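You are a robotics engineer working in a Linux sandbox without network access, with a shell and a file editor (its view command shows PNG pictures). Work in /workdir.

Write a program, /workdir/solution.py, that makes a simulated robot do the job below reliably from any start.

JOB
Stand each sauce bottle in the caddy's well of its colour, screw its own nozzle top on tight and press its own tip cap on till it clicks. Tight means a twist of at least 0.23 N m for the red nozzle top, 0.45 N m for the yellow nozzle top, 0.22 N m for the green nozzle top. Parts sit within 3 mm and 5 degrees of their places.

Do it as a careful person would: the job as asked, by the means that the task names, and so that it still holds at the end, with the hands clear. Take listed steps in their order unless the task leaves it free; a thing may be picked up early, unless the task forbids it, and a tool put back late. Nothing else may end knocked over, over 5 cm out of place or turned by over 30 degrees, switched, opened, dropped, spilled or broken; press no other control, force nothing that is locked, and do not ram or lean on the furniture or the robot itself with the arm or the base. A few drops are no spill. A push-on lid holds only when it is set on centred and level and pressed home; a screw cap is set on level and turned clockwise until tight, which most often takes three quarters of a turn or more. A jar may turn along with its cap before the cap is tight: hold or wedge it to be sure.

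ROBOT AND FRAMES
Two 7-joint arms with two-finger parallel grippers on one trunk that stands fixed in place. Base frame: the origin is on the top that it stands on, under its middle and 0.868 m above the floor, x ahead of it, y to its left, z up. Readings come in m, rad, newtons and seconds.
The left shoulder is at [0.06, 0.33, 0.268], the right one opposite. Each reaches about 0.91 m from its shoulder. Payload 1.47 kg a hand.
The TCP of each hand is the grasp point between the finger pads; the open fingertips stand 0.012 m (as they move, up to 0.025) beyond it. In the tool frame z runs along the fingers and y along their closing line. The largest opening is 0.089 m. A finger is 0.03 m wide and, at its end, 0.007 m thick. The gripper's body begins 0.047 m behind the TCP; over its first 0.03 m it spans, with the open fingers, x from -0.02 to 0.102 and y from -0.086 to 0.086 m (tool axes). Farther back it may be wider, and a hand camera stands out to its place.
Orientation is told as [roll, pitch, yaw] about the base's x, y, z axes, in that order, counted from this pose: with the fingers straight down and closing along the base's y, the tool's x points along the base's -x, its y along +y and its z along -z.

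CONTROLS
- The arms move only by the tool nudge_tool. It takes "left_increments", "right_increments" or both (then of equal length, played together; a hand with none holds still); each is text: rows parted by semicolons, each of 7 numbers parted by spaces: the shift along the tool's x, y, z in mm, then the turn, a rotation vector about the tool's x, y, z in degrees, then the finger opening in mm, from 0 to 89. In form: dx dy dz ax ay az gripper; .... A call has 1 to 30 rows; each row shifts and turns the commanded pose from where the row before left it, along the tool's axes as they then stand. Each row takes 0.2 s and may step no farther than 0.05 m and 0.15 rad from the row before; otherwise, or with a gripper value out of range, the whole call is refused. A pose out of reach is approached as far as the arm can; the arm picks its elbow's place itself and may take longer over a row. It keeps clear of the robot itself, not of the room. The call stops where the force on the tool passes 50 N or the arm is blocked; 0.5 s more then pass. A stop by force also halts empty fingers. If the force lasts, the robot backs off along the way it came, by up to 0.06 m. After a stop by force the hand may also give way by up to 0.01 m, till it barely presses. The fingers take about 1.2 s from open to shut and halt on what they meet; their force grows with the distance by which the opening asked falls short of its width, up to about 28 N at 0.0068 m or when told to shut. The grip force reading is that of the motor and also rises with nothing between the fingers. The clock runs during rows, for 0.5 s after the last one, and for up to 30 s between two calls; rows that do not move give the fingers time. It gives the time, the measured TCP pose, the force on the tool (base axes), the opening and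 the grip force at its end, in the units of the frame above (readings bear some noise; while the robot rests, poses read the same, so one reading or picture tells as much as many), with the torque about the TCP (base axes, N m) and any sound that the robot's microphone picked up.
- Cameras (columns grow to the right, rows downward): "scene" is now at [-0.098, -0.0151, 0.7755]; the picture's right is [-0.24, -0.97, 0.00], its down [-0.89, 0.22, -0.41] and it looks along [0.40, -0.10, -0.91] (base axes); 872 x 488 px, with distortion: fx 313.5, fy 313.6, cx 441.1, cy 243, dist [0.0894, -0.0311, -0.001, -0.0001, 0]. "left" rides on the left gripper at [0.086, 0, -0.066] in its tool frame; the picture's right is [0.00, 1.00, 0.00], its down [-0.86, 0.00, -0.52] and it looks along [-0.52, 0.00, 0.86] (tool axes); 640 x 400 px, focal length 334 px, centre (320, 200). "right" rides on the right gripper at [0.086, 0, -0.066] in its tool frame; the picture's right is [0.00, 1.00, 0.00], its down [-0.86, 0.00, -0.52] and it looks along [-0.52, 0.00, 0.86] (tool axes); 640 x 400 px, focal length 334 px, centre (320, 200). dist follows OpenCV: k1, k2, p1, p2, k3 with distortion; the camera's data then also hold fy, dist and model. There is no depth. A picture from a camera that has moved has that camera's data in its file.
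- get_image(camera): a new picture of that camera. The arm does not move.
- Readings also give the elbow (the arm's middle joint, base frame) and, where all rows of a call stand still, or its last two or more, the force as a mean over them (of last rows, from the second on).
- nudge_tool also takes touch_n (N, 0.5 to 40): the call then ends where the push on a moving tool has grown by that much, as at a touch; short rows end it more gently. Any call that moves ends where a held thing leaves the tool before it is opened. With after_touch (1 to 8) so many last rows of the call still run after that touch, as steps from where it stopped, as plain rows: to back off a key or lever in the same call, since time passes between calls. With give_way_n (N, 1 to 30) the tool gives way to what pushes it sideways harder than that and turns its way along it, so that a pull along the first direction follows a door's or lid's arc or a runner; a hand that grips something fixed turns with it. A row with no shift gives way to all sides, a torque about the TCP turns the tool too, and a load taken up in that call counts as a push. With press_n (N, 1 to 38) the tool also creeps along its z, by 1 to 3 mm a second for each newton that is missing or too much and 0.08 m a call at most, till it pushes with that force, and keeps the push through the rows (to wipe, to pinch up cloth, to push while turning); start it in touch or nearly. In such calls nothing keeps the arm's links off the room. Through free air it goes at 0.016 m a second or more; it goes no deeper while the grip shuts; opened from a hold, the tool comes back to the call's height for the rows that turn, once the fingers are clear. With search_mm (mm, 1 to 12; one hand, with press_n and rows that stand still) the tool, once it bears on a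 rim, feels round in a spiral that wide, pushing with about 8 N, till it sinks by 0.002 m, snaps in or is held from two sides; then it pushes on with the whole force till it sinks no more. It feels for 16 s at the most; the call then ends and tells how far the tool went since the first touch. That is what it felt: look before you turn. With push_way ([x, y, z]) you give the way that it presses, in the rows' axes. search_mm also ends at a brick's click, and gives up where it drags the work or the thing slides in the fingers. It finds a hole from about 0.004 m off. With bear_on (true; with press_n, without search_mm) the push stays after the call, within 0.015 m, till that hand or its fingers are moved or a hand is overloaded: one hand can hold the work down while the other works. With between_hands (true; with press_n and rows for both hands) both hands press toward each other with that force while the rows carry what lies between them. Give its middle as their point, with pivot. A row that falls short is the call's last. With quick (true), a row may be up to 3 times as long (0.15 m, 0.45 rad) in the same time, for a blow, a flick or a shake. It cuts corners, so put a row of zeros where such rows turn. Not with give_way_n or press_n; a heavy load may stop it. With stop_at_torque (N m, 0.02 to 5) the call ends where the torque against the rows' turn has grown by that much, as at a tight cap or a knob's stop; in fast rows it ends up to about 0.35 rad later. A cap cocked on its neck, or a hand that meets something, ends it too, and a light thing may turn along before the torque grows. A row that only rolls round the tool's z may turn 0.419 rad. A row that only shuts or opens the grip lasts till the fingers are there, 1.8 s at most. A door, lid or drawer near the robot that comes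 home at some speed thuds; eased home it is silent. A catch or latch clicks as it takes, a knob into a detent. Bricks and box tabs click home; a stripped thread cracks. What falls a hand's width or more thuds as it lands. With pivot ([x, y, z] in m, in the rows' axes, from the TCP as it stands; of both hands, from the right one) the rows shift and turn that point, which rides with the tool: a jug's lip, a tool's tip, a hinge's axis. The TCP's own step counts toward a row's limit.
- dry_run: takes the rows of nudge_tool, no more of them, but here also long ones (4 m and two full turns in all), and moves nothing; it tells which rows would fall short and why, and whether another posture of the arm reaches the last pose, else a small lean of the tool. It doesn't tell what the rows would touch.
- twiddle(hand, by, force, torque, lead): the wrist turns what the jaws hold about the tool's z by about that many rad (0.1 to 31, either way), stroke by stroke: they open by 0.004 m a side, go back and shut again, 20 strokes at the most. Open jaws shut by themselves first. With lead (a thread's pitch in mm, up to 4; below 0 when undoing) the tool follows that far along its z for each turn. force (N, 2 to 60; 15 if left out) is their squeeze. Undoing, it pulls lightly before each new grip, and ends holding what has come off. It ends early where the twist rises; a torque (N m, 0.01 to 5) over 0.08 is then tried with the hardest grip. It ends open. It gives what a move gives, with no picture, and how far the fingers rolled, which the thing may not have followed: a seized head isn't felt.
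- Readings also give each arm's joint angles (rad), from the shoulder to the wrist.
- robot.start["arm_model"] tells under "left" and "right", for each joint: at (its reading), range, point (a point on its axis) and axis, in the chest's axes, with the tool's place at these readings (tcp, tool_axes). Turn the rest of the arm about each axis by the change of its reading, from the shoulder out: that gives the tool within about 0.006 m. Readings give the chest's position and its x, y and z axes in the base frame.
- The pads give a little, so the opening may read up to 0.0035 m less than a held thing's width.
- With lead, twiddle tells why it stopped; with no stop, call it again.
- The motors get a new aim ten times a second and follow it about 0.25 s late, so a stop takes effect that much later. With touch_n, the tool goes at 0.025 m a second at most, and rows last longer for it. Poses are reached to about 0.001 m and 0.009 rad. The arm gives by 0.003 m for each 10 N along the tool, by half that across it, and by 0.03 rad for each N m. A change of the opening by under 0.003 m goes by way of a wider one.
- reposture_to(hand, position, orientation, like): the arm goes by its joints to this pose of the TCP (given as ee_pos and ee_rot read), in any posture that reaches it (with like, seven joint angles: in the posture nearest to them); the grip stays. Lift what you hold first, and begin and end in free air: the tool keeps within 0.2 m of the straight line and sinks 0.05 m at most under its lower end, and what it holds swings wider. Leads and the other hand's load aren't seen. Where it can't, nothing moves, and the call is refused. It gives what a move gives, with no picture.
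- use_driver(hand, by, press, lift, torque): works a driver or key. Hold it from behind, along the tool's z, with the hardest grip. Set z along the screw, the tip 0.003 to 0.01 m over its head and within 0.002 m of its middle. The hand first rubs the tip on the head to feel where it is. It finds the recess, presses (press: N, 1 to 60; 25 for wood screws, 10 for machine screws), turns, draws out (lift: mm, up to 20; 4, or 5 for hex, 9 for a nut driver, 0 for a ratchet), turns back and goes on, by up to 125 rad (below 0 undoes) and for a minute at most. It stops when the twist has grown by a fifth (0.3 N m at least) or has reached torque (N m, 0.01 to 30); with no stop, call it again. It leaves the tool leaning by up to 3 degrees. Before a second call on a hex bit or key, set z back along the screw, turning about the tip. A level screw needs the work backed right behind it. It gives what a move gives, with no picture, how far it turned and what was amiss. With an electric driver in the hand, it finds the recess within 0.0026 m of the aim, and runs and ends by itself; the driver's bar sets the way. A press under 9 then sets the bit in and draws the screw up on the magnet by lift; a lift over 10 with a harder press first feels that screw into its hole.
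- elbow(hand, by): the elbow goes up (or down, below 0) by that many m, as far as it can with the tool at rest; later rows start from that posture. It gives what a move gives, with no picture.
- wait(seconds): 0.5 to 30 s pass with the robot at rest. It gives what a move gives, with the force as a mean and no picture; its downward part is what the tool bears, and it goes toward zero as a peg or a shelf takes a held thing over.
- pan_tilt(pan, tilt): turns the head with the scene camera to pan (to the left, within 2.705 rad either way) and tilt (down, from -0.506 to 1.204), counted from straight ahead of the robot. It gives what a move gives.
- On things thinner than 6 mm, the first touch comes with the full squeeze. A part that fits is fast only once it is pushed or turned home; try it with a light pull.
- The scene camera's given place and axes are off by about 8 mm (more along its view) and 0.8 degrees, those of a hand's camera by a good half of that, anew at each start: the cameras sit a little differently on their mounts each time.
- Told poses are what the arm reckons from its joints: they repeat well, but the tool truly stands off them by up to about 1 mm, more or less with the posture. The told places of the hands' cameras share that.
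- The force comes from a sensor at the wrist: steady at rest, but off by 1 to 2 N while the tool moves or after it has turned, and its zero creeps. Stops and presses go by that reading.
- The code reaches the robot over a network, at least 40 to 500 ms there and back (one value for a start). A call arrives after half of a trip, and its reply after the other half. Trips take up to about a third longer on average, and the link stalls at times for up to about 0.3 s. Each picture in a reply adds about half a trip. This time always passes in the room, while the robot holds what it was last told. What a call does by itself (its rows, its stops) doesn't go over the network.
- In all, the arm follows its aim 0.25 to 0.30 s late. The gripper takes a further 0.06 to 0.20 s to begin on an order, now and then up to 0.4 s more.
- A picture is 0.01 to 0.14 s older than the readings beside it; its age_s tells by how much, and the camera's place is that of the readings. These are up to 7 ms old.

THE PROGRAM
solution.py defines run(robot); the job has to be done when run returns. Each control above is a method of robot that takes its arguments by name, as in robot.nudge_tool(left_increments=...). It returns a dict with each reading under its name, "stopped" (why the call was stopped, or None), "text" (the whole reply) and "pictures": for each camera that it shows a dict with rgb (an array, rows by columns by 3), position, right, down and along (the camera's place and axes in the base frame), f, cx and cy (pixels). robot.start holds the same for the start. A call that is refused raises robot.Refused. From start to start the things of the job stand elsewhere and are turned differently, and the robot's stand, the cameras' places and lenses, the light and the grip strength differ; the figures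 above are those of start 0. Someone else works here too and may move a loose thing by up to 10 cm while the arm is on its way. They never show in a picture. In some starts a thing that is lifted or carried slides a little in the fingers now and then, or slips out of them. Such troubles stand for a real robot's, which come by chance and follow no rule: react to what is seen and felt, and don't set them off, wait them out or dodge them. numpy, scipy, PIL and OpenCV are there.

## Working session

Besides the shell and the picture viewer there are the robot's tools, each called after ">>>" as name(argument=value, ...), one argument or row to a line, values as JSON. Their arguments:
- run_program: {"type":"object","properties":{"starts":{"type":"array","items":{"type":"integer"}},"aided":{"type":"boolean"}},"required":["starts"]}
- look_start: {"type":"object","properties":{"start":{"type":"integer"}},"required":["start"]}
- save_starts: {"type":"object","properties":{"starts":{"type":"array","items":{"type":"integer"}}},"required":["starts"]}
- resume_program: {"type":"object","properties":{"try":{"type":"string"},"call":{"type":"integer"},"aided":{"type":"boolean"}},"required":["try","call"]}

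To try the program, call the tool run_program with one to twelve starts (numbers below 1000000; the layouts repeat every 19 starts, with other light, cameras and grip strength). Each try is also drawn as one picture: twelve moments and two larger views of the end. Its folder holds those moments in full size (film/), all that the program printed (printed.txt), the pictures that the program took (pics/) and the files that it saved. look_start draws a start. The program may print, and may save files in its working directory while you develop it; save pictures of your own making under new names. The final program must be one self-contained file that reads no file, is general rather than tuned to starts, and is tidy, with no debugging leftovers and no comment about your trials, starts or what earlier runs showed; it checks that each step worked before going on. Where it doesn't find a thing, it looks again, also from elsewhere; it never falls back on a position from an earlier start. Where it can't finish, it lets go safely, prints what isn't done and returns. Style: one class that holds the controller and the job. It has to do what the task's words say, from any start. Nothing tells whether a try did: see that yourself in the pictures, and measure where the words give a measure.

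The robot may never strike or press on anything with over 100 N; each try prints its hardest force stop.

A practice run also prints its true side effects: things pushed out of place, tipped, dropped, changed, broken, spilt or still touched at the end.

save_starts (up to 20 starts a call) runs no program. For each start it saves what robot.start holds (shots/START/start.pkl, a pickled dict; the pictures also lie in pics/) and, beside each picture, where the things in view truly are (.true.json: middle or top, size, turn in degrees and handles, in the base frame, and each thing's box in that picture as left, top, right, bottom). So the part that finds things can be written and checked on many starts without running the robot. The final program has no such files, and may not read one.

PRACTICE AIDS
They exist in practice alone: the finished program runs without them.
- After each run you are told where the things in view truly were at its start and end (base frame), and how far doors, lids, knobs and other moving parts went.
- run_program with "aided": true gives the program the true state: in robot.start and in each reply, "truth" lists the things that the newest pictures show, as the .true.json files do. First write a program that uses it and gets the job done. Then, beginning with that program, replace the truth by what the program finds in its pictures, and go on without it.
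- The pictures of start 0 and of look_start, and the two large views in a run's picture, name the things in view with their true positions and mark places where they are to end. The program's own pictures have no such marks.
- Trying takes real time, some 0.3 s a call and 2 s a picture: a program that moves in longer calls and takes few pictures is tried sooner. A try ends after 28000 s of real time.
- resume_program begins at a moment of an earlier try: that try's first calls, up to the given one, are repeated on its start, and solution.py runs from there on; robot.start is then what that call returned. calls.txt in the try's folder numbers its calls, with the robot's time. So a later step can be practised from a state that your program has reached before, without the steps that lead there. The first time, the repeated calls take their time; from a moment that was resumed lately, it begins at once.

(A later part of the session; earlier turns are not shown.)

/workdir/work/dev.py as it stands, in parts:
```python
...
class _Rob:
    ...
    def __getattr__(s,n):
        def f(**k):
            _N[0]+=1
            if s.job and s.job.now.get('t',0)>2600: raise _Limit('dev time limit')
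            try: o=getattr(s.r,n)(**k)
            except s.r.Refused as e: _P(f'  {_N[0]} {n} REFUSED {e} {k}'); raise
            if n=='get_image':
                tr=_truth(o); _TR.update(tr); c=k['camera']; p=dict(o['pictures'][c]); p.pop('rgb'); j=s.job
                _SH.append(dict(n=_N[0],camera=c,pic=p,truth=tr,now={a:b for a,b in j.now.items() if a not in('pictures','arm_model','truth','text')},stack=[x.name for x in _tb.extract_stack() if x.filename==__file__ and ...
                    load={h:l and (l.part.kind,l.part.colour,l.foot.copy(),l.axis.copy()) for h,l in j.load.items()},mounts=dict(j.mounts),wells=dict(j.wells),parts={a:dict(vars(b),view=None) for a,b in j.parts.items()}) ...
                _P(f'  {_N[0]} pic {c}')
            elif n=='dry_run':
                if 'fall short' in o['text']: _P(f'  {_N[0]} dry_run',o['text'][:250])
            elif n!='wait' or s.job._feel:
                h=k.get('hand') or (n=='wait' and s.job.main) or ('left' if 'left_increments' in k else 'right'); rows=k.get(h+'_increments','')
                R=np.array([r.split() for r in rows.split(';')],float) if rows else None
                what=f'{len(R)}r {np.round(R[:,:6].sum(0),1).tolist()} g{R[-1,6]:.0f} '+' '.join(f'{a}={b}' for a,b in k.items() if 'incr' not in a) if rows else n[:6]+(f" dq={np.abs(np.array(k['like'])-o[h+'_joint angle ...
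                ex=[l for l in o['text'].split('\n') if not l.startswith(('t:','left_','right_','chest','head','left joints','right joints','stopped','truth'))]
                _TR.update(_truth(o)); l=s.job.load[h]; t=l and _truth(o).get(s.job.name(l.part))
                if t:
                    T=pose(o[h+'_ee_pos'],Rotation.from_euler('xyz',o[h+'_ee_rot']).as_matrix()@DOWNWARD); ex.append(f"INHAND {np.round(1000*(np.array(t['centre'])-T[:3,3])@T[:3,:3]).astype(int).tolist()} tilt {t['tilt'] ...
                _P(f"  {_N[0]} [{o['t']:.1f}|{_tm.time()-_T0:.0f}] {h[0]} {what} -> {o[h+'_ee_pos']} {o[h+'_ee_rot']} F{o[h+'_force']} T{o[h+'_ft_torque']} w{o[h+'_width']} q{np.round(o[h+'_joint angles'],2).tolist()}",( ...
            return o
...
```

```bash
cd /workdir; cat work/fm1.log work/fm2.log | cut -c1-260; sed -n 20,75p runs/031_start114/calls.txt | tr '\n' ';'; ls runs/031_start114/pics | head -40 | tr '\n' ' '
```

```text
1 [ 0.285 -0.33 ] sim 669 cpu 61 down 1 room 0 All done.
2 [ 0.285 -0.23 ] sim 720 cpu 109 down 3 room 1 All done.
3 [ 0.235 -0.18 ] sim 711 cpu 55 down 3 room 0 All done.
4 [ 0.285 -0.23 ] sim 720 cpu 51 down 3 room 0 All done.
5 [ 0.285 -0.33 ] sim 690 cpu 54 down 2 room 0 All done.
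6 [ 0.285 -0.23 ] sim 653 cpu 52 down 1 room 0 All done.
7 [ 0.285 -0.33 ] sim 719 cpu 66 down 4 room 0 All done.
8 [ 0.285 -0.38 ] sim 661 cpu 43 down 1 room 0 All done.
9 [ 0.285 -0.18 ] sim 708 cpu 58 down 3 room 0 All done.
10 [ 0.335 -0.18 ] sim 677 cpu 52 down 2 room 0 All done.
11 [ 0.235 -0.23 ] sim 683 cpu 49 down 2 room 0 All done.
12 [ 0.285 -0.33 ] sim 644 cpu 46 down 0 room 0 All done.
13 [ 0.285 -0.33 ] sim 751 cpu 61 down 4 room 0 All done.
14 [ 0.285 -0.23 ] sim 752 cpu 62 down 4 room 0 All done.
15 [ 0.285 -0.33 ] sim 681 cpu 46 down 1 room 0 All done.
16 [ 0.285 -0.23 ] sim 695 cpu 46 down 2 room 0 All done.
17 [ 0.285 -0.18 ] sim 715 cpu 56 down 3 room 0 All done.
18 [ 0.285 -0.28 ] sim 657 cpu 50 down 1 room 0 All done.
19 [ 0.285 -0.33 ] sim 662 cpu 51 down 1 room 0 All done.
20 [ 0.285 -0.23 ] sim 745 cpu 61 down 4 room 0 All done.
21 [ 0.285 -0.28 ] sim 686 cpu 56 down 1 room 0 All done.
22 [ 0.285 -0.18 ] sim 685 cpu 54 down 2 room 0 All done.
23 [ 0.285 -0.28 ] sim 646 cpu 44 down 0 room 0 All done.
24 [ 0.285 -0.23 ] sim 664 cpu 48 down 1 room 0 All done.
25 [ 0.235 -0.13 ] sim 782 cpu 54 down 4 room 0 All done.
26 [ 0.285 -0.18 ] sim 699 cpu 51 down 3 room 0 All done.
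27 [ 0.285 -0.23 ] sim 732 cpu 66 down 3 room 0 All done.
28 [ 0.285 -0.33 ] sim 693 cpu 55 down 2 room 0 All done.
29 [ 0.235 -0.23 ] sim 803 cpu 69 down 6 room 0 All done.
30 [ 0.235 -0.23 ] sim 756 cpu 56 down 4 room 0 All done.
31 [ 0.285 -0.18 ] sim 738 cpu 57 down 4 room 0 All done.
32 [ 0.235 -0.23 ] sim 692 cpu 50 down 2 room 0 All done.
33 [ 0.285 -0.23 ] sim 700 cpu 51 down 3 room 0 All done.
34 [ 0.235 -0.33 ] sim 669 cpu 46 down 1 room 0 All done.
60 [ 0.285 -0.13 ] sim 743 cpu 66 down 3 room 0 All done.
61 [ 0.285 -0.33 ] sim 689 cpu 52 down 2 room 0 All done.
62 [ 0.285 -0.33 ] sim 693 cpu 54 down 2 room 0 All done.
63 [ 0.285 -0.38 ] sim 681 cpu 60 down 1 room 0 All done.
64 [ 0.285 -0.23 ] sim 661 cpu 44 down 1 room 0 All done.
65 [ 0.235 -0.23 ] sim 683 cpu 65 down 2 room 0 All done.
66 [ 0.285 -0.28 ] sim 700 cpu 52 down 2 room 0 All done.
67 [ 0.285 -0.18 ] sim 720 cpu 66 down 3 room 0 All done.
68 [ 0.285 -0.33 ] sim 775 cpu 64 down 5 room 0 All done.
69 [ 0.285 -0.23 ] sim 671 cpu 44 down 1 room 0 All done.
70 [ 0.285 -0.28 ] sim 656 cpu 42 down 1 room 0 All done.
71 [ 0.285 -0.23 ] sim 681 cpu 52 down 2 room 0 All done.
72 [ 0.285 -0.13 ] sim 731 cpu 49 down 3 room 0 All done.
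73 [ 0.285 -0.23 ] sim 682 cpu 42 down 2 room 0 All done.
74 [ 0.285 -0.23 ] sim 715 cpu 48 down 3 room 0 All done.
75 [ 0.235 -0.18 ] sim 726 cpu 51 down 3 room 0 All done.
76 [ 0.285 -0.38 ] sim 688 cpu 49 down 2 room 0 All done.
77 [ 0.285 -0.23 ] sim 707 cpu 58 down 3 room 0 All done.
78 [ 0.285 -0.33 ] sim 664 cpu 48 down 1 room 0 All done.
79 [ 0.285 -0.18 ] sim 652 cpu 50 down 1 room 0 All done.
80 [ 0.285 -0.13 ] sim 742 cpu 58 down 4 room 0 All done.
81 [ 0.285 -0.18 ] sim 752 cpu 60 down 4 room 0 All done.
82 [ 0.335 -0.33 ] sim 674 cpu 52 down 2 room 0 All done.
83 [ 0.285 -0.18 ] sim 716 cpu 55 down 3 room 0 All done.
84 [ 0.285 -0.33 ] sim 737 cpu 63 down 4 room 0 All done.
85 [ 0.235 -0.23 ] sim 715 cpu 48 down 2 room 0 All done.
86 [ 0.285 -0.18 ] sim 699 cpu 50 down 3 room 0 All done.
87 [ 0.285 -0.33 ] sim 681 cpu 54 down 1 room 0 All done.
88 [ 0.235 -0.28 ] sim 675 cpu 62 down 1 room 0 All done.
89 [ 0.285 -0.33 ] sim 681 cpu 68 down 1 room 0 All done.
90 [ 0.285 -0.28 ] sim 711 cpu 57 down 3 room 0 All done.
91 [ 0.285 -0.33 ] sim 635 cpu 48 down 1 room 0 All done.
92 [ 0.285 -0.18 ] sim 728 cpu 57 down 3 room 0 All done.
93 [ 0.335 -0.23 ] sim 678 cpu 38 down 2 room 0 All done.
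94 [ 0.235 -0.33 ] sim 693 cpu 45 down 1 room 0 All done.
20 31.0 s wait;21 31.3 s get_image;22 34.5 s reposture_to;23 34.8 s dry_run;24 36.1 s wait;25 36.4 s get_image;26 42.5 s wait;27 42.8 s get_image;28 46.1 s reposture_to;29 46.4 s dry_run;30 47.7 s wait;31 48.0 s get_image;32 50.5 s reposture_to;33 52.5 s reposture_to;34 55.4 s reposture_to;35 55.6 s dry_run;36 56.9 s wait;37 57.1 s get_image;38 60.2 s reposture_to;39 60.5 s dry_run;40 61.7 s wait;41 62.0 s get_image;42 66.6 s reposture_to;43 69.5 s reposture_to;44 72.9 s reposture_to;45 73.2 s dry_run;46 74.9 s nudge_tool;47 76.2 s wait;48 76.5 s get_image;49 79.3 s nudge_tool;50 80.6 s wait;51 80.9 s get_image;52 83.8 s nudge_tool;53 85.5 s reposture_to;54 87.3 s reposture_to;55 87.6 s dry_run;56 88.8 s wait;57 89.1 s get_image;58 93.1 s reposture_to;59 93.4 s dry_run;60 94.7 s wait;61 94.9 s get_image;62 97.8 s nudge_tool;63 99.0 s wait;64 99.3 s get_image;65 103.0 s nudge_tool;66 104.2 s nudge_tool;67 106.4 s nudge_tool;68 108.9 s nudge_tool;69 110.9 s reposture_to;70 111.2 s dry_run;71 112.5 s wait;72 112.8 s get_image;73 116.4 s nudge_tool;74 119.3 s nudge_tool;75 120.7 s nudge_tool;000_left.json 000_left.png 000_right.json 000_right.png 000_scene.json 000_scene.png 002_scene.json 002_scene.png 011_right.json 011_right.png 016_right.json 016_right.png 020_right.json 020_right.png 025_right.json 025_right.png 030_right.json 030_right.png 033_scene.json 033_scene.png 037_right.json 037_right.png 045_left.json 045_left.png 050_left.json 050_left.png 059_right.json 059_right.png 063_right.json 063_right.png 070_right.json 070_right.png 075_right.json 075_right.png 079_right.json 079_right.png 089_right.json 089_right.png 1001_left.json 1001_left.png 
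```

View /workdir/runs/031_start114/film.png

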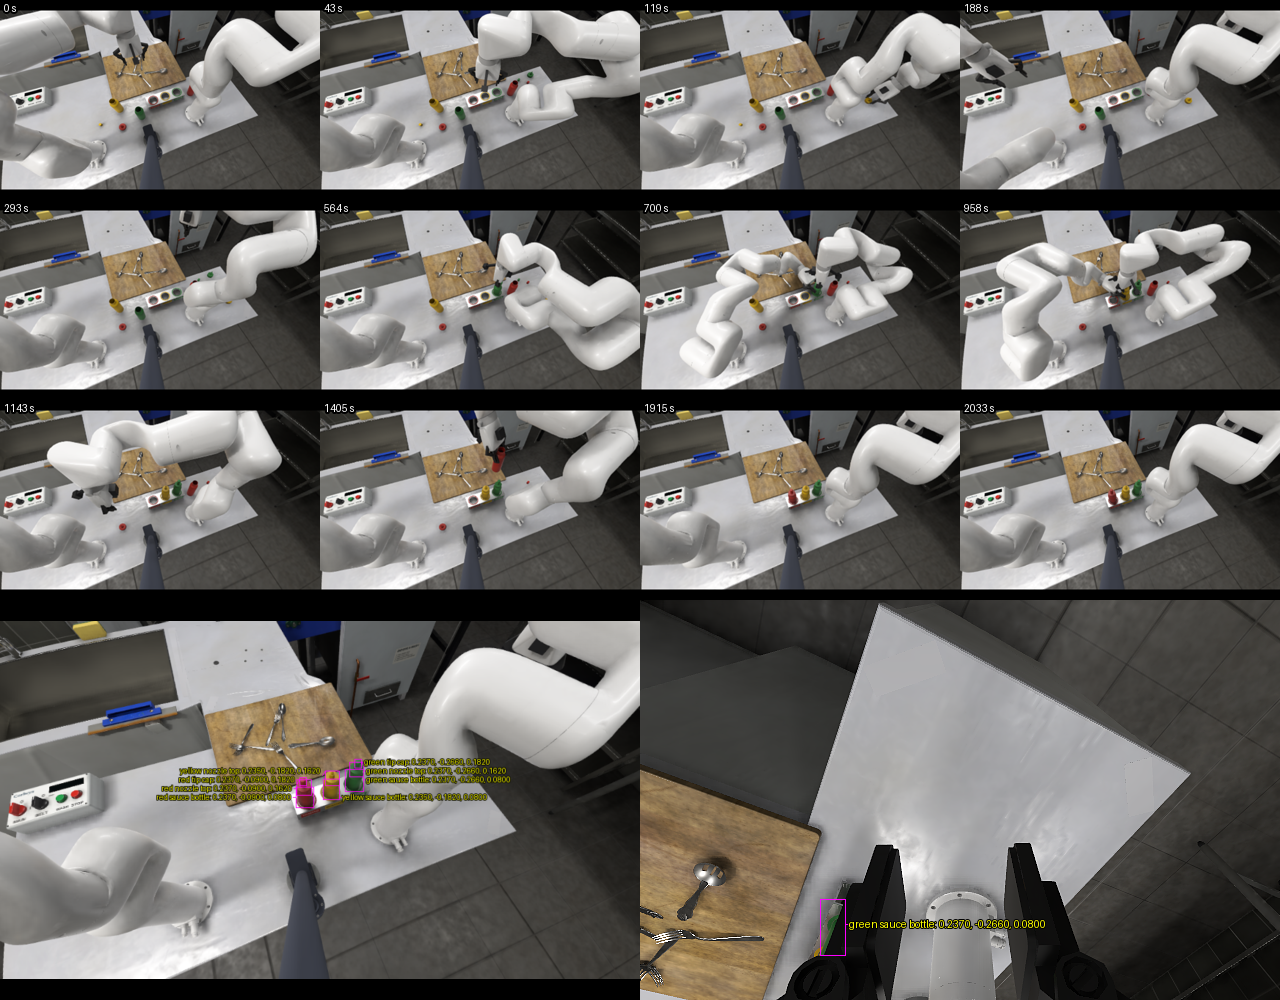

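View /workdir/runs/031_start116/film.png

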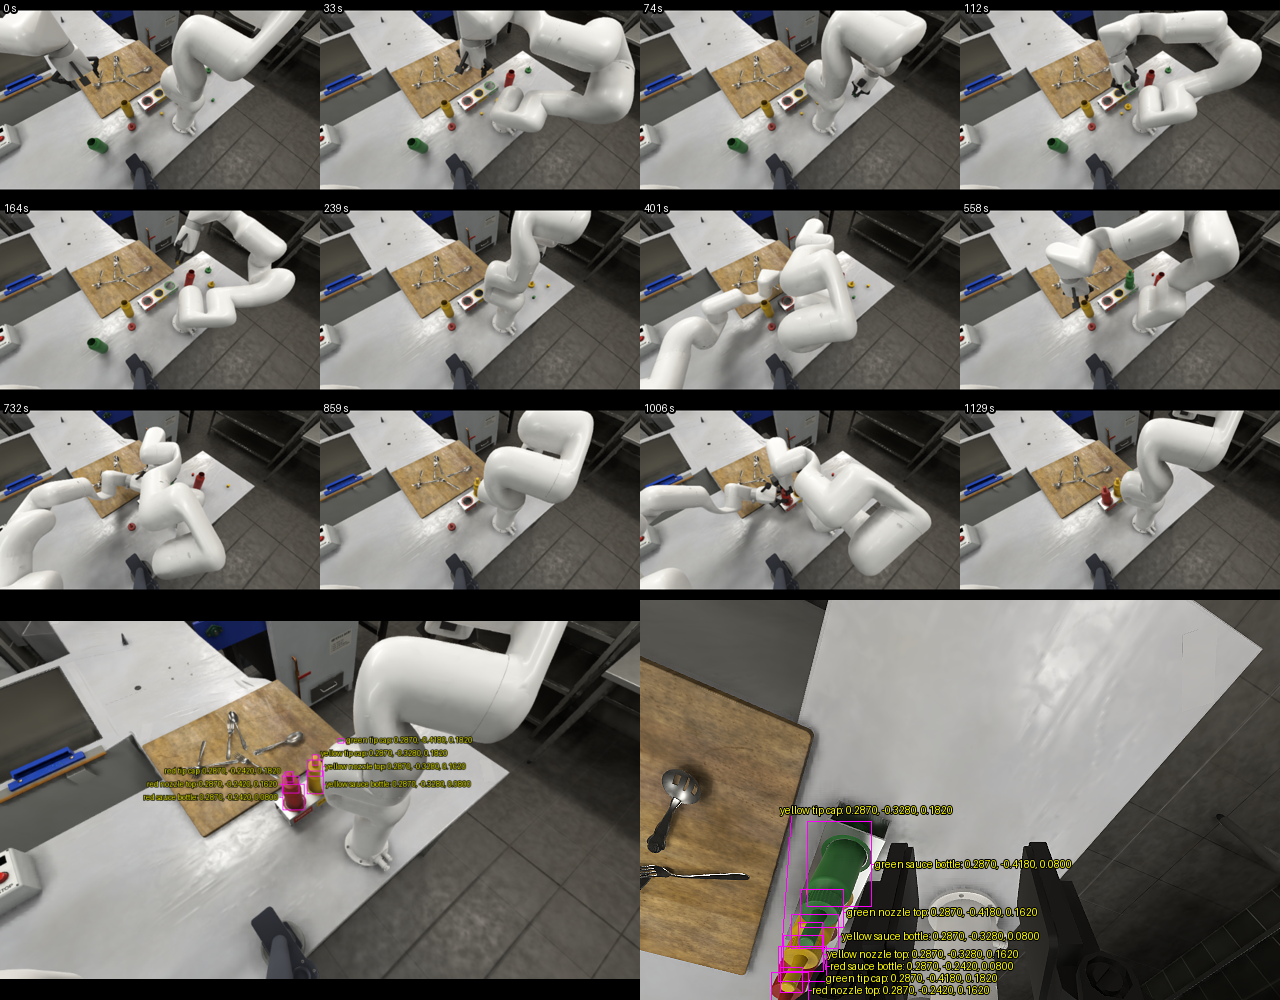

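```bash
cd /workdir && sed -i 's/>2600: raise/>LIMIT: raise/; s/^_F=open/LIMIT=2600\n_F=open/' work/dev.py && (cat src/job.py work/dev.py; echo "LIMIT=800") > solution.py && python -m py_compile solution.py && echo ok
```

```text
ok
```

>>> run_program(
  starts=[112,114,116,123],
  aided=true,
)

```text
start 112: the program ran to its end; ended at 801 s after 382 calls; force stops 0; side effects: none; picture: runs/032_start112/film.png
truly, at the start (base frame, m): red sauce bottle middle [0.142, -0.2, 0.073], turned 55.0 degrees; yellow sauce bottle middle [0.334, 0.099, 0.073], turned -175.0 degrees; green sauce bottle middle [0.176, 0.006, 0.073], turned -49.0 degrees; red nozzle top middle [0.206, 0.197, 0.025], turned 120.0 degrees; yellow nozzle top middle [0.254, -0.515, 0.025], turned -61.0 degrees; yellow tip cap middle [0.352, 0.179, 0.011], turned -160.0 degrees; green nozzle top middle [0.215, -0.433, 0.025], turned 37.0 degrees; green tip cap middle [0.175, -0.511, 0.011], turned 9.0 degrees; fork middle [0.498, -0.134, 0.022], turned 20.0 degrees; bottle caddy middle [0.285, -0.23, 0.026], turned -90.0 degrees; fork middle [0.59, -0.021, 0.025], turned 68.0 degrees; slotted spoon middle [0.53, -0.247, 0.022], turned -105.0 degrees; large wooden board middle [0.604, -0.163, 0.006], turned -90.0 degrees; fork middle [0.641, -0.002, 0.022], turned 144.0 degrees; fork middle [0.658, -0.125, 0.022], turned -34.0 degrees
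truly, at the end (base frame, m): red sauce bottle middle [0.142, -0.2, 0.073], turned 55.0 degrees; yellow sauce bottle middle [0.286, -0.228, 0.08], turned -109.0 degrees; green sauce bottle middle [0.286, -0.317, 0.08], turned -88.0 degrees; red nozzle top middle [0.206, 0.197, 0.025], turned 120.0 degrees; red tip cap middle [0.369, -0.502, 0.011], turned 59.0 degrees; yellow nozzle top middle [0.286, -0.228, 0.162], turned -11.0 degrees; yellow tip cap middle [0.286, -0.228, 0.182], turned -145.0 degrees; green nozzle top middle [0.286, -0.317, 0.162], turned 48.0 degrees; green tip cap middle [0.286, -0.317, 0.182], turned 170.0 degrees; bottle caddy middle [0.285, -0.23, 0.026], turned -90.0 degrees
The green nozzle top took a twist of 0.37 N m.
The yellow nozzle top took a twist of 0.73 N m.
    ~~~~~~~~~^^^^^^^^^^^^^^^^^^^^^^^^^^^^^^^^^^^^^^^^^^^
  File "solution.py", line 1718, in w
    r=g(j,*a,**k)
  File "solution.py", line 1228, in pick
    view = self.snap(hand)
  File "solution.py", line 587, in snap
    return self.digest(camera, self.robot.get_image(camera=camera)["pictures"][camera])
                               ~~~~~~~~~~~~~~~~~~~~^^^^^^^^^^^^^^^
  File "solution.py", line 1688, in f
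    if s.job and s.job.now.get('t',0)>LIMIT: raise _Limit('dev time limit')
                                             ^^^^^^^^^^^^^^^^^^^^^^^^^^^^^^
<run_path>._Limit: dev time limit

start 114: the program ran to its end; ended at 801 s after 374 calls; force stops 0; side effects: none; picture: runs/032_start114/film.png
truly, at the start (base frame, m): red sauce bottle middle [0.213, -0.375, 0.073], turned -3.0 degrees; yellow sauce bottle middle [0.273, 0.143, 0.073], turned -67.0 degrees; green sauce bottle middle [0.169, 0.017, 0.073], turned 105.0 degrees; red nozzle top middle [0.144, 0.151, 0.025], turned 10.0 degrees; red tip cap middle [0.245, -0.539, 0.011], turned -161.0 degrees; yellow nozzle top middle [0.107, -0.455, 0.025], turned 124.0 degrees; yellow tip cap middle [0.209, 0.278, 0.011], turned 6.0 degrees; green nozzle top middle [0.3, -0.592, 0.025], turned 170.0 degrees; green tip cap middle [0.291, -0.485, 0.011], turned -85.0 degrees; fork middle [0.448, -0.084, 0.022], turned 20.0 degrees; fork middle [0.54, 0.029, 0.025], turned 68.0 degrees; slotted spoon middle [0.48, -0.197, 0.022], turned -105.0 degrees; bottle caddy middle [0.235, -0.18, 0.026], turned -90.0 degrees; large wooden board middle [0.555, -0.113, 0.006], turned -90.0 degrees; fork middle [0.591, 0.048, 0.022], turned 144.0 degrees; fork middle [0.608, -0.075, 0.022], turned -34.0 degrees
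truly, at the end (base frame, m): red sauce bottle middle [0.213, -0.375, 0.073], turned -3.0 degrees; yellow sauce bottle middle [0.236, -0.179, 0.08], turned -101.0 degrees; green sauce bottle middle [0.236, -0.266, 0.08], turned 73.0 degrees; red nozzle top middle [0.144, 0.151, 0.025], turned 10.0 degrees; yellow nozzle top middle [0.236, -0.179, 0.162], turned -8.0 degrees; yellow tip cap middle [0.236, -0.179, 0.182], turned 7.0 degrees; green nozzle top middle [0.236, -0.266, 0.162], turned -94.0 degrees; green tip cap middle [0.236, -0.266, 0.182], turned -40.0 degrees; bottle caddy middle [0.235, -0.18, 0.026], turned -90.0 degrees; slotted spoon middle [0.48, -0.197, 0.022], turned -105.0 degrees; fork middle [0.448, -0.084, 0.022], turned 20.0 degrees
The green nozzle top took a twist of 0.37 N m.
The yellow nozzle top took a twist of 0.69 N m.
    ~~~~~~~~~^^^^^^^^^^^^^^^^^^^^^^^^^^^^^^^^^^^^^^^^^^^
  File "solution.py", line 1718, in w
    r=g(j,*a,**k)
  File "solution.py", line 1228, in pick
    view = self.snap(hand)
  File "solution.py", line 587, in snap
    return self.digest(camera, self.robot.get_image(camera=camera)["pictures"][camera])
                               ~~~~~~~~~~~~~~~~~~~~^^^^^^^^^^^^^^^
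  File "solution.py", line 1688, in f
    if s.job and s.job.now.get('t',0)>LIMIT: raise _Limit('dev time limit')
                                             ^^^^^^^^^^^^^^^^^^^^^^^^^^^^^^
<run_path>._Limit: dev time limit

start 116: the program ran to its end; ended at 801 s after 420 calls; force stops 0; side effects: red sauce bottle is still touched; picture: runs/032_start116/film.png
truly, at the start (base frame, m): red sauce bottle middle [0.229, -0.536, 0.073], turned 1.0 degrees; yellow sauce bottle middle [0.304, -0.12, 0.073], turned 103.0 degrees; green sauce bottle middle [0.224, 0.094, 0.073], turned -13.0 degrees; red nozzle top middle [0.226, -0.084, 0.025], turned -29.0 degrees; red tip cap middle [0.274, -0.627, 0.011], turned 2.0 degrees; yellow nozzle top middle [0.178, -0.405, 0.025], turned 32.0 degrees; yellow tip cap middle [0.18, -0.267, 0.011], turned 34.0 degrees; green nozzle top middle [0.232, -0.736, 0.025], turned -9.0 degrees; green tip cap middle [0.049, -0.573, 0.011], turned 171.0 degrees; fork middle [0.59, -0.121, 0.025], turned 68.0 degrees; fork middle [0.498, -0.234, 0.022], turned 20.0 degrees; fork middle [0.641, -0.102, 0.022], turned 144.0 degrees; bottle caddy middle [0.285, -0.33, 0.026], turned -90.0 degrees; large wooden board middle [0.605, -0.263, 0.006], turned -90.0 degrees; fork middle [0.658, -0.225, 0.022], turned -34.0 degrees
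truly, at the end (base frame, m): red sauce bottle middle [0.23, -0.536, 0.073], turned 1.0 degrees; yellow sauce bottle middle [0.284, -0.332, 0.08], turned 141.0 degrees; green sauce bottle middle [0.284, -0.418, 0.08], turned -3.0 degrees; red nozzle top middle [0.226, -0.084, 0.025], turned -29.0 degrees; yellow nozzle top middle [0.284, -0.332, 0.162], turned 138.0 degrees; yellow tip cap middle [0.284, -0.332, 0.182], turned -55.0 degrees; green nozzle top middle [0.284, -0.418, 0.162], turned -97.0 degrees; green tip cap middle [0.284, -0.418, 0.182], turned -145.0 degrees; bottle caddy middle [0.285, -0.33, 0.026], turned -90.0 degrees; slotted spoon middle [0.53, -0.347, 0.022], turned -105.0 degrees; fork middle [0.498, -0.234, 0.022], turned 20.0 degrees
Trouble: no free way for the left arm.
Trouble: no free way for the left arm.
The green nozzle top took a twist of 0.41 N m.
The yellow nozzle top took a twist of 0.69 N m.
, in glide
    stopped = self.nudge(hand, steps + [np.zeros(6)])
  File "solution.py", line 463, in nudge
    stopped = self.command("nudge_tool", **{hand + "_increments": "; ".join(rows[first:first + 30])}, **options)
  File "solution.py", line 429, in command
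    self.now = getattr(self.robot, control)(**arguments)
               ~~~~~~~~~~~~~~~~~~~~~~~~~~~~^^^^^^^^^^^^^
  File "solution.py", line 1688, in f
    if s.job and s.job.now.get('t',0)>LIMIT: raise _Limit('dev time limit')
                                             ^^^^^^^^^^^^^^^^^^^^^^^^^^^^^^
<run_path>._Limit: dev time limit

start 123: the program ran to its end; ended at 803 s after 480 calls; force stops 0; side effects: green sauce tip is still touched; picture: runs/032_start123/film.png
truly, at the start (base frame, m): red sauce bottle middle [0.31, -0.425, 0.073], turned -98.0 degrees; yellow sauce bottle middle [0.07, -0.12, 0.073], turned 79.0 degrees; green sauce bottle middle [0.16, -0.153, 0.073], turned -96.0 degrees; red nozzle top middle [0.132, 0.068, 0.025], turned -57.0 degrees; red tip cap middle [0.368, -0.547, 0.011], turned -102.0 degrees; yellow nozzle top middle [0.144, -0.239, 0.025], turned -45.0 degrees; yellow tip cap middle [0.176, -0.059, 0.011], turned -140.0 degrees; green nozzle top middle [0.297, -0.636, 0.025], turned 66.0 degrees; green tip cap middle [0.176, -0.37, 0.011], turned 174.0 degrees; fork middle [0.498, -0.134, 0.022], turned 20.0 degrees; fork middle [0.59, -0.021, 0.025], turned 68.0 degrees; large wooden board middle [0.605, -0.163, 0.006], turned -90.0 degrees; slotted spoon middle [0.53, -0.247, 0.022], turned -105.0 degrees; fork middle [0.641, -0.002, 0.022], turned 144.0 degrees; fork middle [0.658, -0.125, 0.022], turned -34.0 degrees; bottle caddy middle [0.285, -0.23, 0.026], turned -90.0 degrees
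truly, at the end (base frame, m): red sauce bottle middle [0.314, -0.432, 0.073], turned -99.0 degrees; yellow sauce bottle middle [0.07, -0.12, 0.073], turned 79.0 degrees; green sauce bottle middle [0.285, -0.318, 0.08], turned 114.0 degrees; red nozzle top middle [0.132, 0.068, 0.025], turned -57.0 degrees; red tip cap middle [0.368, -0.547, 0.011], turned -102.0 degrees; yellow nozzle top middle [0.24, 0.034, 0.025], turned -105.0 degrees; yellow tip cap middle [0.142, -0.045, 0.011], turned -142.0 degrees; green nozzle top middle [0.285, -0.318, 0.162], turned 63.0 degrees; green tip cap middle [0.285, -0.318, 0.183], turned 122.0 degrees; bottle caddy middle [0.285, -0.23, 0.026], turned -90.0 degrees; slotted spoon middle [0.53, -0.247, 0.022], turned -105.0 degrees; fork middle [0.498, -0.134, 0.022], turned 20.0 degrees; large wooden board middle [0.605, -0.163, 0.006], turned -90.0 degrees
Trouble: the green sauce bottle slipped out.
Trouble: the right hand met something on its way down.
Trouble: the green sauce bottle did not go into its well.
Trouble: the green sauce bottle did not go into its well.
The green nozzle top took a twist of 0.36 N m.
, in glide
    stopped = self.nudge(hand, steps + [np.zeros(6)])
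  File "solution.py", line 463, in nudge
    stopped = self.command("nudge_tool", **{hand + "_increments": "; ".join(rows[first:first + 30])}, **options)
  File "solution.py", line 429, in command
    self.now = getattr(self.robot, control)(**arguments)
               ~~~~~~~~~~~~~~~~~~~~~~~~~~~~^^^^^^^^^^^^^
  File "solution.py", line 1688, in f
    if s.job and s.job.now.get('t',0)>LIMIT: raise _Limit('dev time limit')
                                             ^^^^^^^^^^^^^^^^^^^^^^^^^^^^^^
<run_path>._Limit: dev time limit
```

```bash
cd /workdir; grep -n "#####\|^==" runs/032_start123/out.txt | cut -c1-110 | sed -n 1,90p | tr '\n' ';'; echo; echo; grep -n "#####\|^==" runs/032_start116/out.txt | cut -c1-110 | tr '\n' ';'; grep -vc "All done.$" work/fm1.log work/fm2.log; grep -v " [0-9] All done.$" work/fm*.log
```

```text
1:== survey  (call 0, cpu 1);50:== look_at  (call 49, cpu 16);57:== relay green tip cap (call 56, cpu 17);58:== take green tip cap stand (call 56, cpu 17);61:== pick right green tip cap (call 59, cpu 18);72:== pick right green tip cap (call 70, cpu 21);78:== look_at  (call 75, cpu 22);83:== look_at  (call 80, cpu 23);89:== pick right green tip cap (call 87, cpu 28);99:== set_down right (call 96, cpu 29);107:== relay yellow nozzle top (call 104, cpu 30);108:== take yellow nozzle top stand (call 104, cpu 30);111:== take yellow nozzle top move (call 106, cpu 42);112:== make_room yellow nozzle top (call 106, cpu 54);113:== take green sauce bottle move (call 106, cpu 76);116:== pick right green sauce bottle (call 109, cpu 79);125:== set_down right (call 117, cpu 80);127:##### Trouble: the green sauce bottle slipped out.;128:== relay yellow nozzle top (call 119, cpu 80);129:== take yellow nozzle top stand (call 119, cpu 80);131:== pick right yellow nozzle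 top (call 121, cpu 82);139:##### Trouble: the right hand met something on its way down.;140:== look_at  (call 128, cpu 83);146:== look_at  (call 134, cpu 84);152:== pick right yellow nozzle top (call 141, cpu 87);162:== set_down right (call 150, cpu 89);172:== stand_bottle green sauce bottle (call 159, cpu 93);173:== look_at  (call 159, cpu 93);178:== look_at  (call 164, cpu 93);182:== look_at  (call 168, cpu 94);186:== take green sauce bottle mount (call 172, cpu 95);187:== relay green sauce bottle (call 172, cpu 95);188:== take green sauce bottle stand (call 172, cpu 95);191:== take green sauce bottle move (call 174, cpu 96);192:== make_room green sauce bottle (call 174, cpu 97);193:== take yellow tip cap move (call 174, cpu 99);194:== take green sauce bottle free (call 174, cpu 113);197:== pick right green sauce bottle (call 177, cpu 116);207:== set_down right (call 186, cpu 117);217:== take green sauce bottle mount (call 196, cpu 119);218:== look_at  (call 196, cpu 119);222:== look_at  (call 200, cpu 120);227:== pick right green sauce bottle (call 206, cpu 121);236:== line_up green sauce bottle (call 214, cpu 124);244:== insert  (call 223, cpu 125);290:##### Trouble: the green sauce bottle did not go into its well.;291:== stand_bottle green sauce bottle (call 262, cpu 125);292:== line_up green sauce bottle (call 262, cpu 125);301:== insert  (call 272, cpu 127);344:##### Trouble: the green sauce bottle did not go into its well.;345:== clear_hands  (call 308, cpu 127);346:== set_down right (call 308, cpu 127);357:== stand_bottle green sauce bottle (call 318, cpu 127);358:== take green sauce bottle mount (call 318, cpu 127);360:== pick right green sauce bottle (call 320, cpu 130);364:== look_at  (call 323, cpu 131);371:== pick right green sauce bottle (call 331, cpu 132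);380:== line_up green sauce bottle (call 339, cpu 133);389:== insert  (call 349, cpu 134);419:== set_top green nozzle top (call 375, cpu 134);420:== take green nozzle top mount (call 375, cpu 134);423:== pick right green nozzle top (call 378, cpu 135);433:== line_up green nozzle top (call 387, cpu 136);442:== insert  (call 397, cpu 138);449:== tighten green nozzle top (call 403, cpu 138);450:== hold_bottle green (call 403, cpu 138);495:##### The green nozzle top took a twist of 0.36 N m.;503:== press_cap green tip cap (call 456, cpu 147);504:== take green tip cap mount (call 456, cpu 147);507:== pick right green tip cap (call 459, cpu 148);518:== line_up green tip cap (call 469, cpu 148);526:== insert  (call 478, cpu 150);

1:== survey  (call 0, cpu 1);30:== look_at  (call 25, cpu 13);34:== relay green tip cap (call 29, cpu 15);35:== take green tip cap stand (call 29, cpu 15);39:== pick right green tip cap (call 33, cpu 18);49:== set_down right (call 42, cpu 19);57:== relay yellow nozzle top (call 50, cpu 21);58:== take yellow nozzle top stand (call 50, cpu 21);61:== pick right yellow nozzle top (call 53, cpu 23);72:== set_down right (call 63, cpu 24);81:== relay yellow tip cap (call 71, cpu 27);82:== take yellow tip cap stand (call 71, cpu 27);86:== pick right yellow tip cap (call 75, cpu 29);93:== look_at  (call 81, cpu 30);99:== pick right yellow tip cap (call 88, cpu 32);108:== set_down right (call 96, cpu 33);116:== stand_bottle green sauce bottle (call 104, cpu 36);117:== take green sauce bottle mount (call 104, cpu 36);120:== pick right green sauce bottle (call 107, cpu 41);128:== line_up green sauce bottle (call 114, cpu 41);137:== insert  (call 124, cpu 43);143:== set_top green nozzle top (call 129, cpu 43);144:== take green nozzle top mount (call 129, cpu 43);147:==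 pick right green nozzle top (call 132, cpu 44);157:== line_up green nozzle top (call 141, cpu 45);166:== insert  (call 151, cpu 47);174:== tighten green nozzle top (call 158, cpu 47);175:== hold_bottle green (call 158, cpu 47);179:##### Trouble: no free way for the left arm.;180:== tighten green nozzle top (call 161, cpu 61);181:== hold_bottle green (call 161, cpu 61);182:##### Trouble: no free way for the left arm.;183:== clear_hands  (call 161, cpu 74);186:== tighten green nozzle top (call 163, cpu 74);187:== hold_bottle green (call 163, cpu 74);189:== make_room green sauce bottle (call 164, cpu 74);190:== take red tip cap move (call 164, cpu 89);192:== pick right red tip cap (call 166, cpu 93);202:== set_down right (call 175, cpu 94);256:##### The green nozzle top took a twist of 0.41 N m.;264:== press_cap green tip cap (call 238, cpu 103);265:== take green tip cap mount (call 238, cpu 103);268:== pick right green tip cap (call 241, cpu 104);278:== line_up green tip cap (call 250, cpu 105);286:== insert  (call 259, cpu 106);296:== stand_bottle yellow sauce bottle (call 268, cpu 106);297:== take yellow sauce bottle mount (call 268, cpu 106);299:== pick right yellow sauce bottle (call 270, cpu 110);308:== line_up yellow sauce bottle (call 278, cpu 111);316:== insert  (call 287, cpu 112);329:== set_top yellow nozzle top (call 298, cpu 112);330:== take yellow nozzle top mount (call 298, cpu 112);333:== pick right yellow nozzle top (call 301, cpu 113);345:== line_up yellow nozzle top (call 312, cpu 114);353:== insert  (call 321, cpu 116);360:== tighten yellow nozzle top (call 327, cpu 116);361:== hold_bottle yellow (call 327, cpu 116);407:##### The yellow nozzle top took a twist of 0.69 N m.;414:== press_cap yellow tip cap (call 380, cpu 125);415:== take yellow tip cap mount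 (call 380, cpu 125);417:== pick right yellow tip cap (call 382, cpu 125);427:== line_up yellow tip cap (call 391, cpu 126);436:== insert  (call 401, cpu 127);447:== stand_bottle red sauce bottle (call 411, cpu 128);448:== take red sauce bottle mount (call 411, cpu 128);450:== pick right red sauce bottle (call 413, cpu 131);work/fm1.log:0
work/fm2.log:0
```

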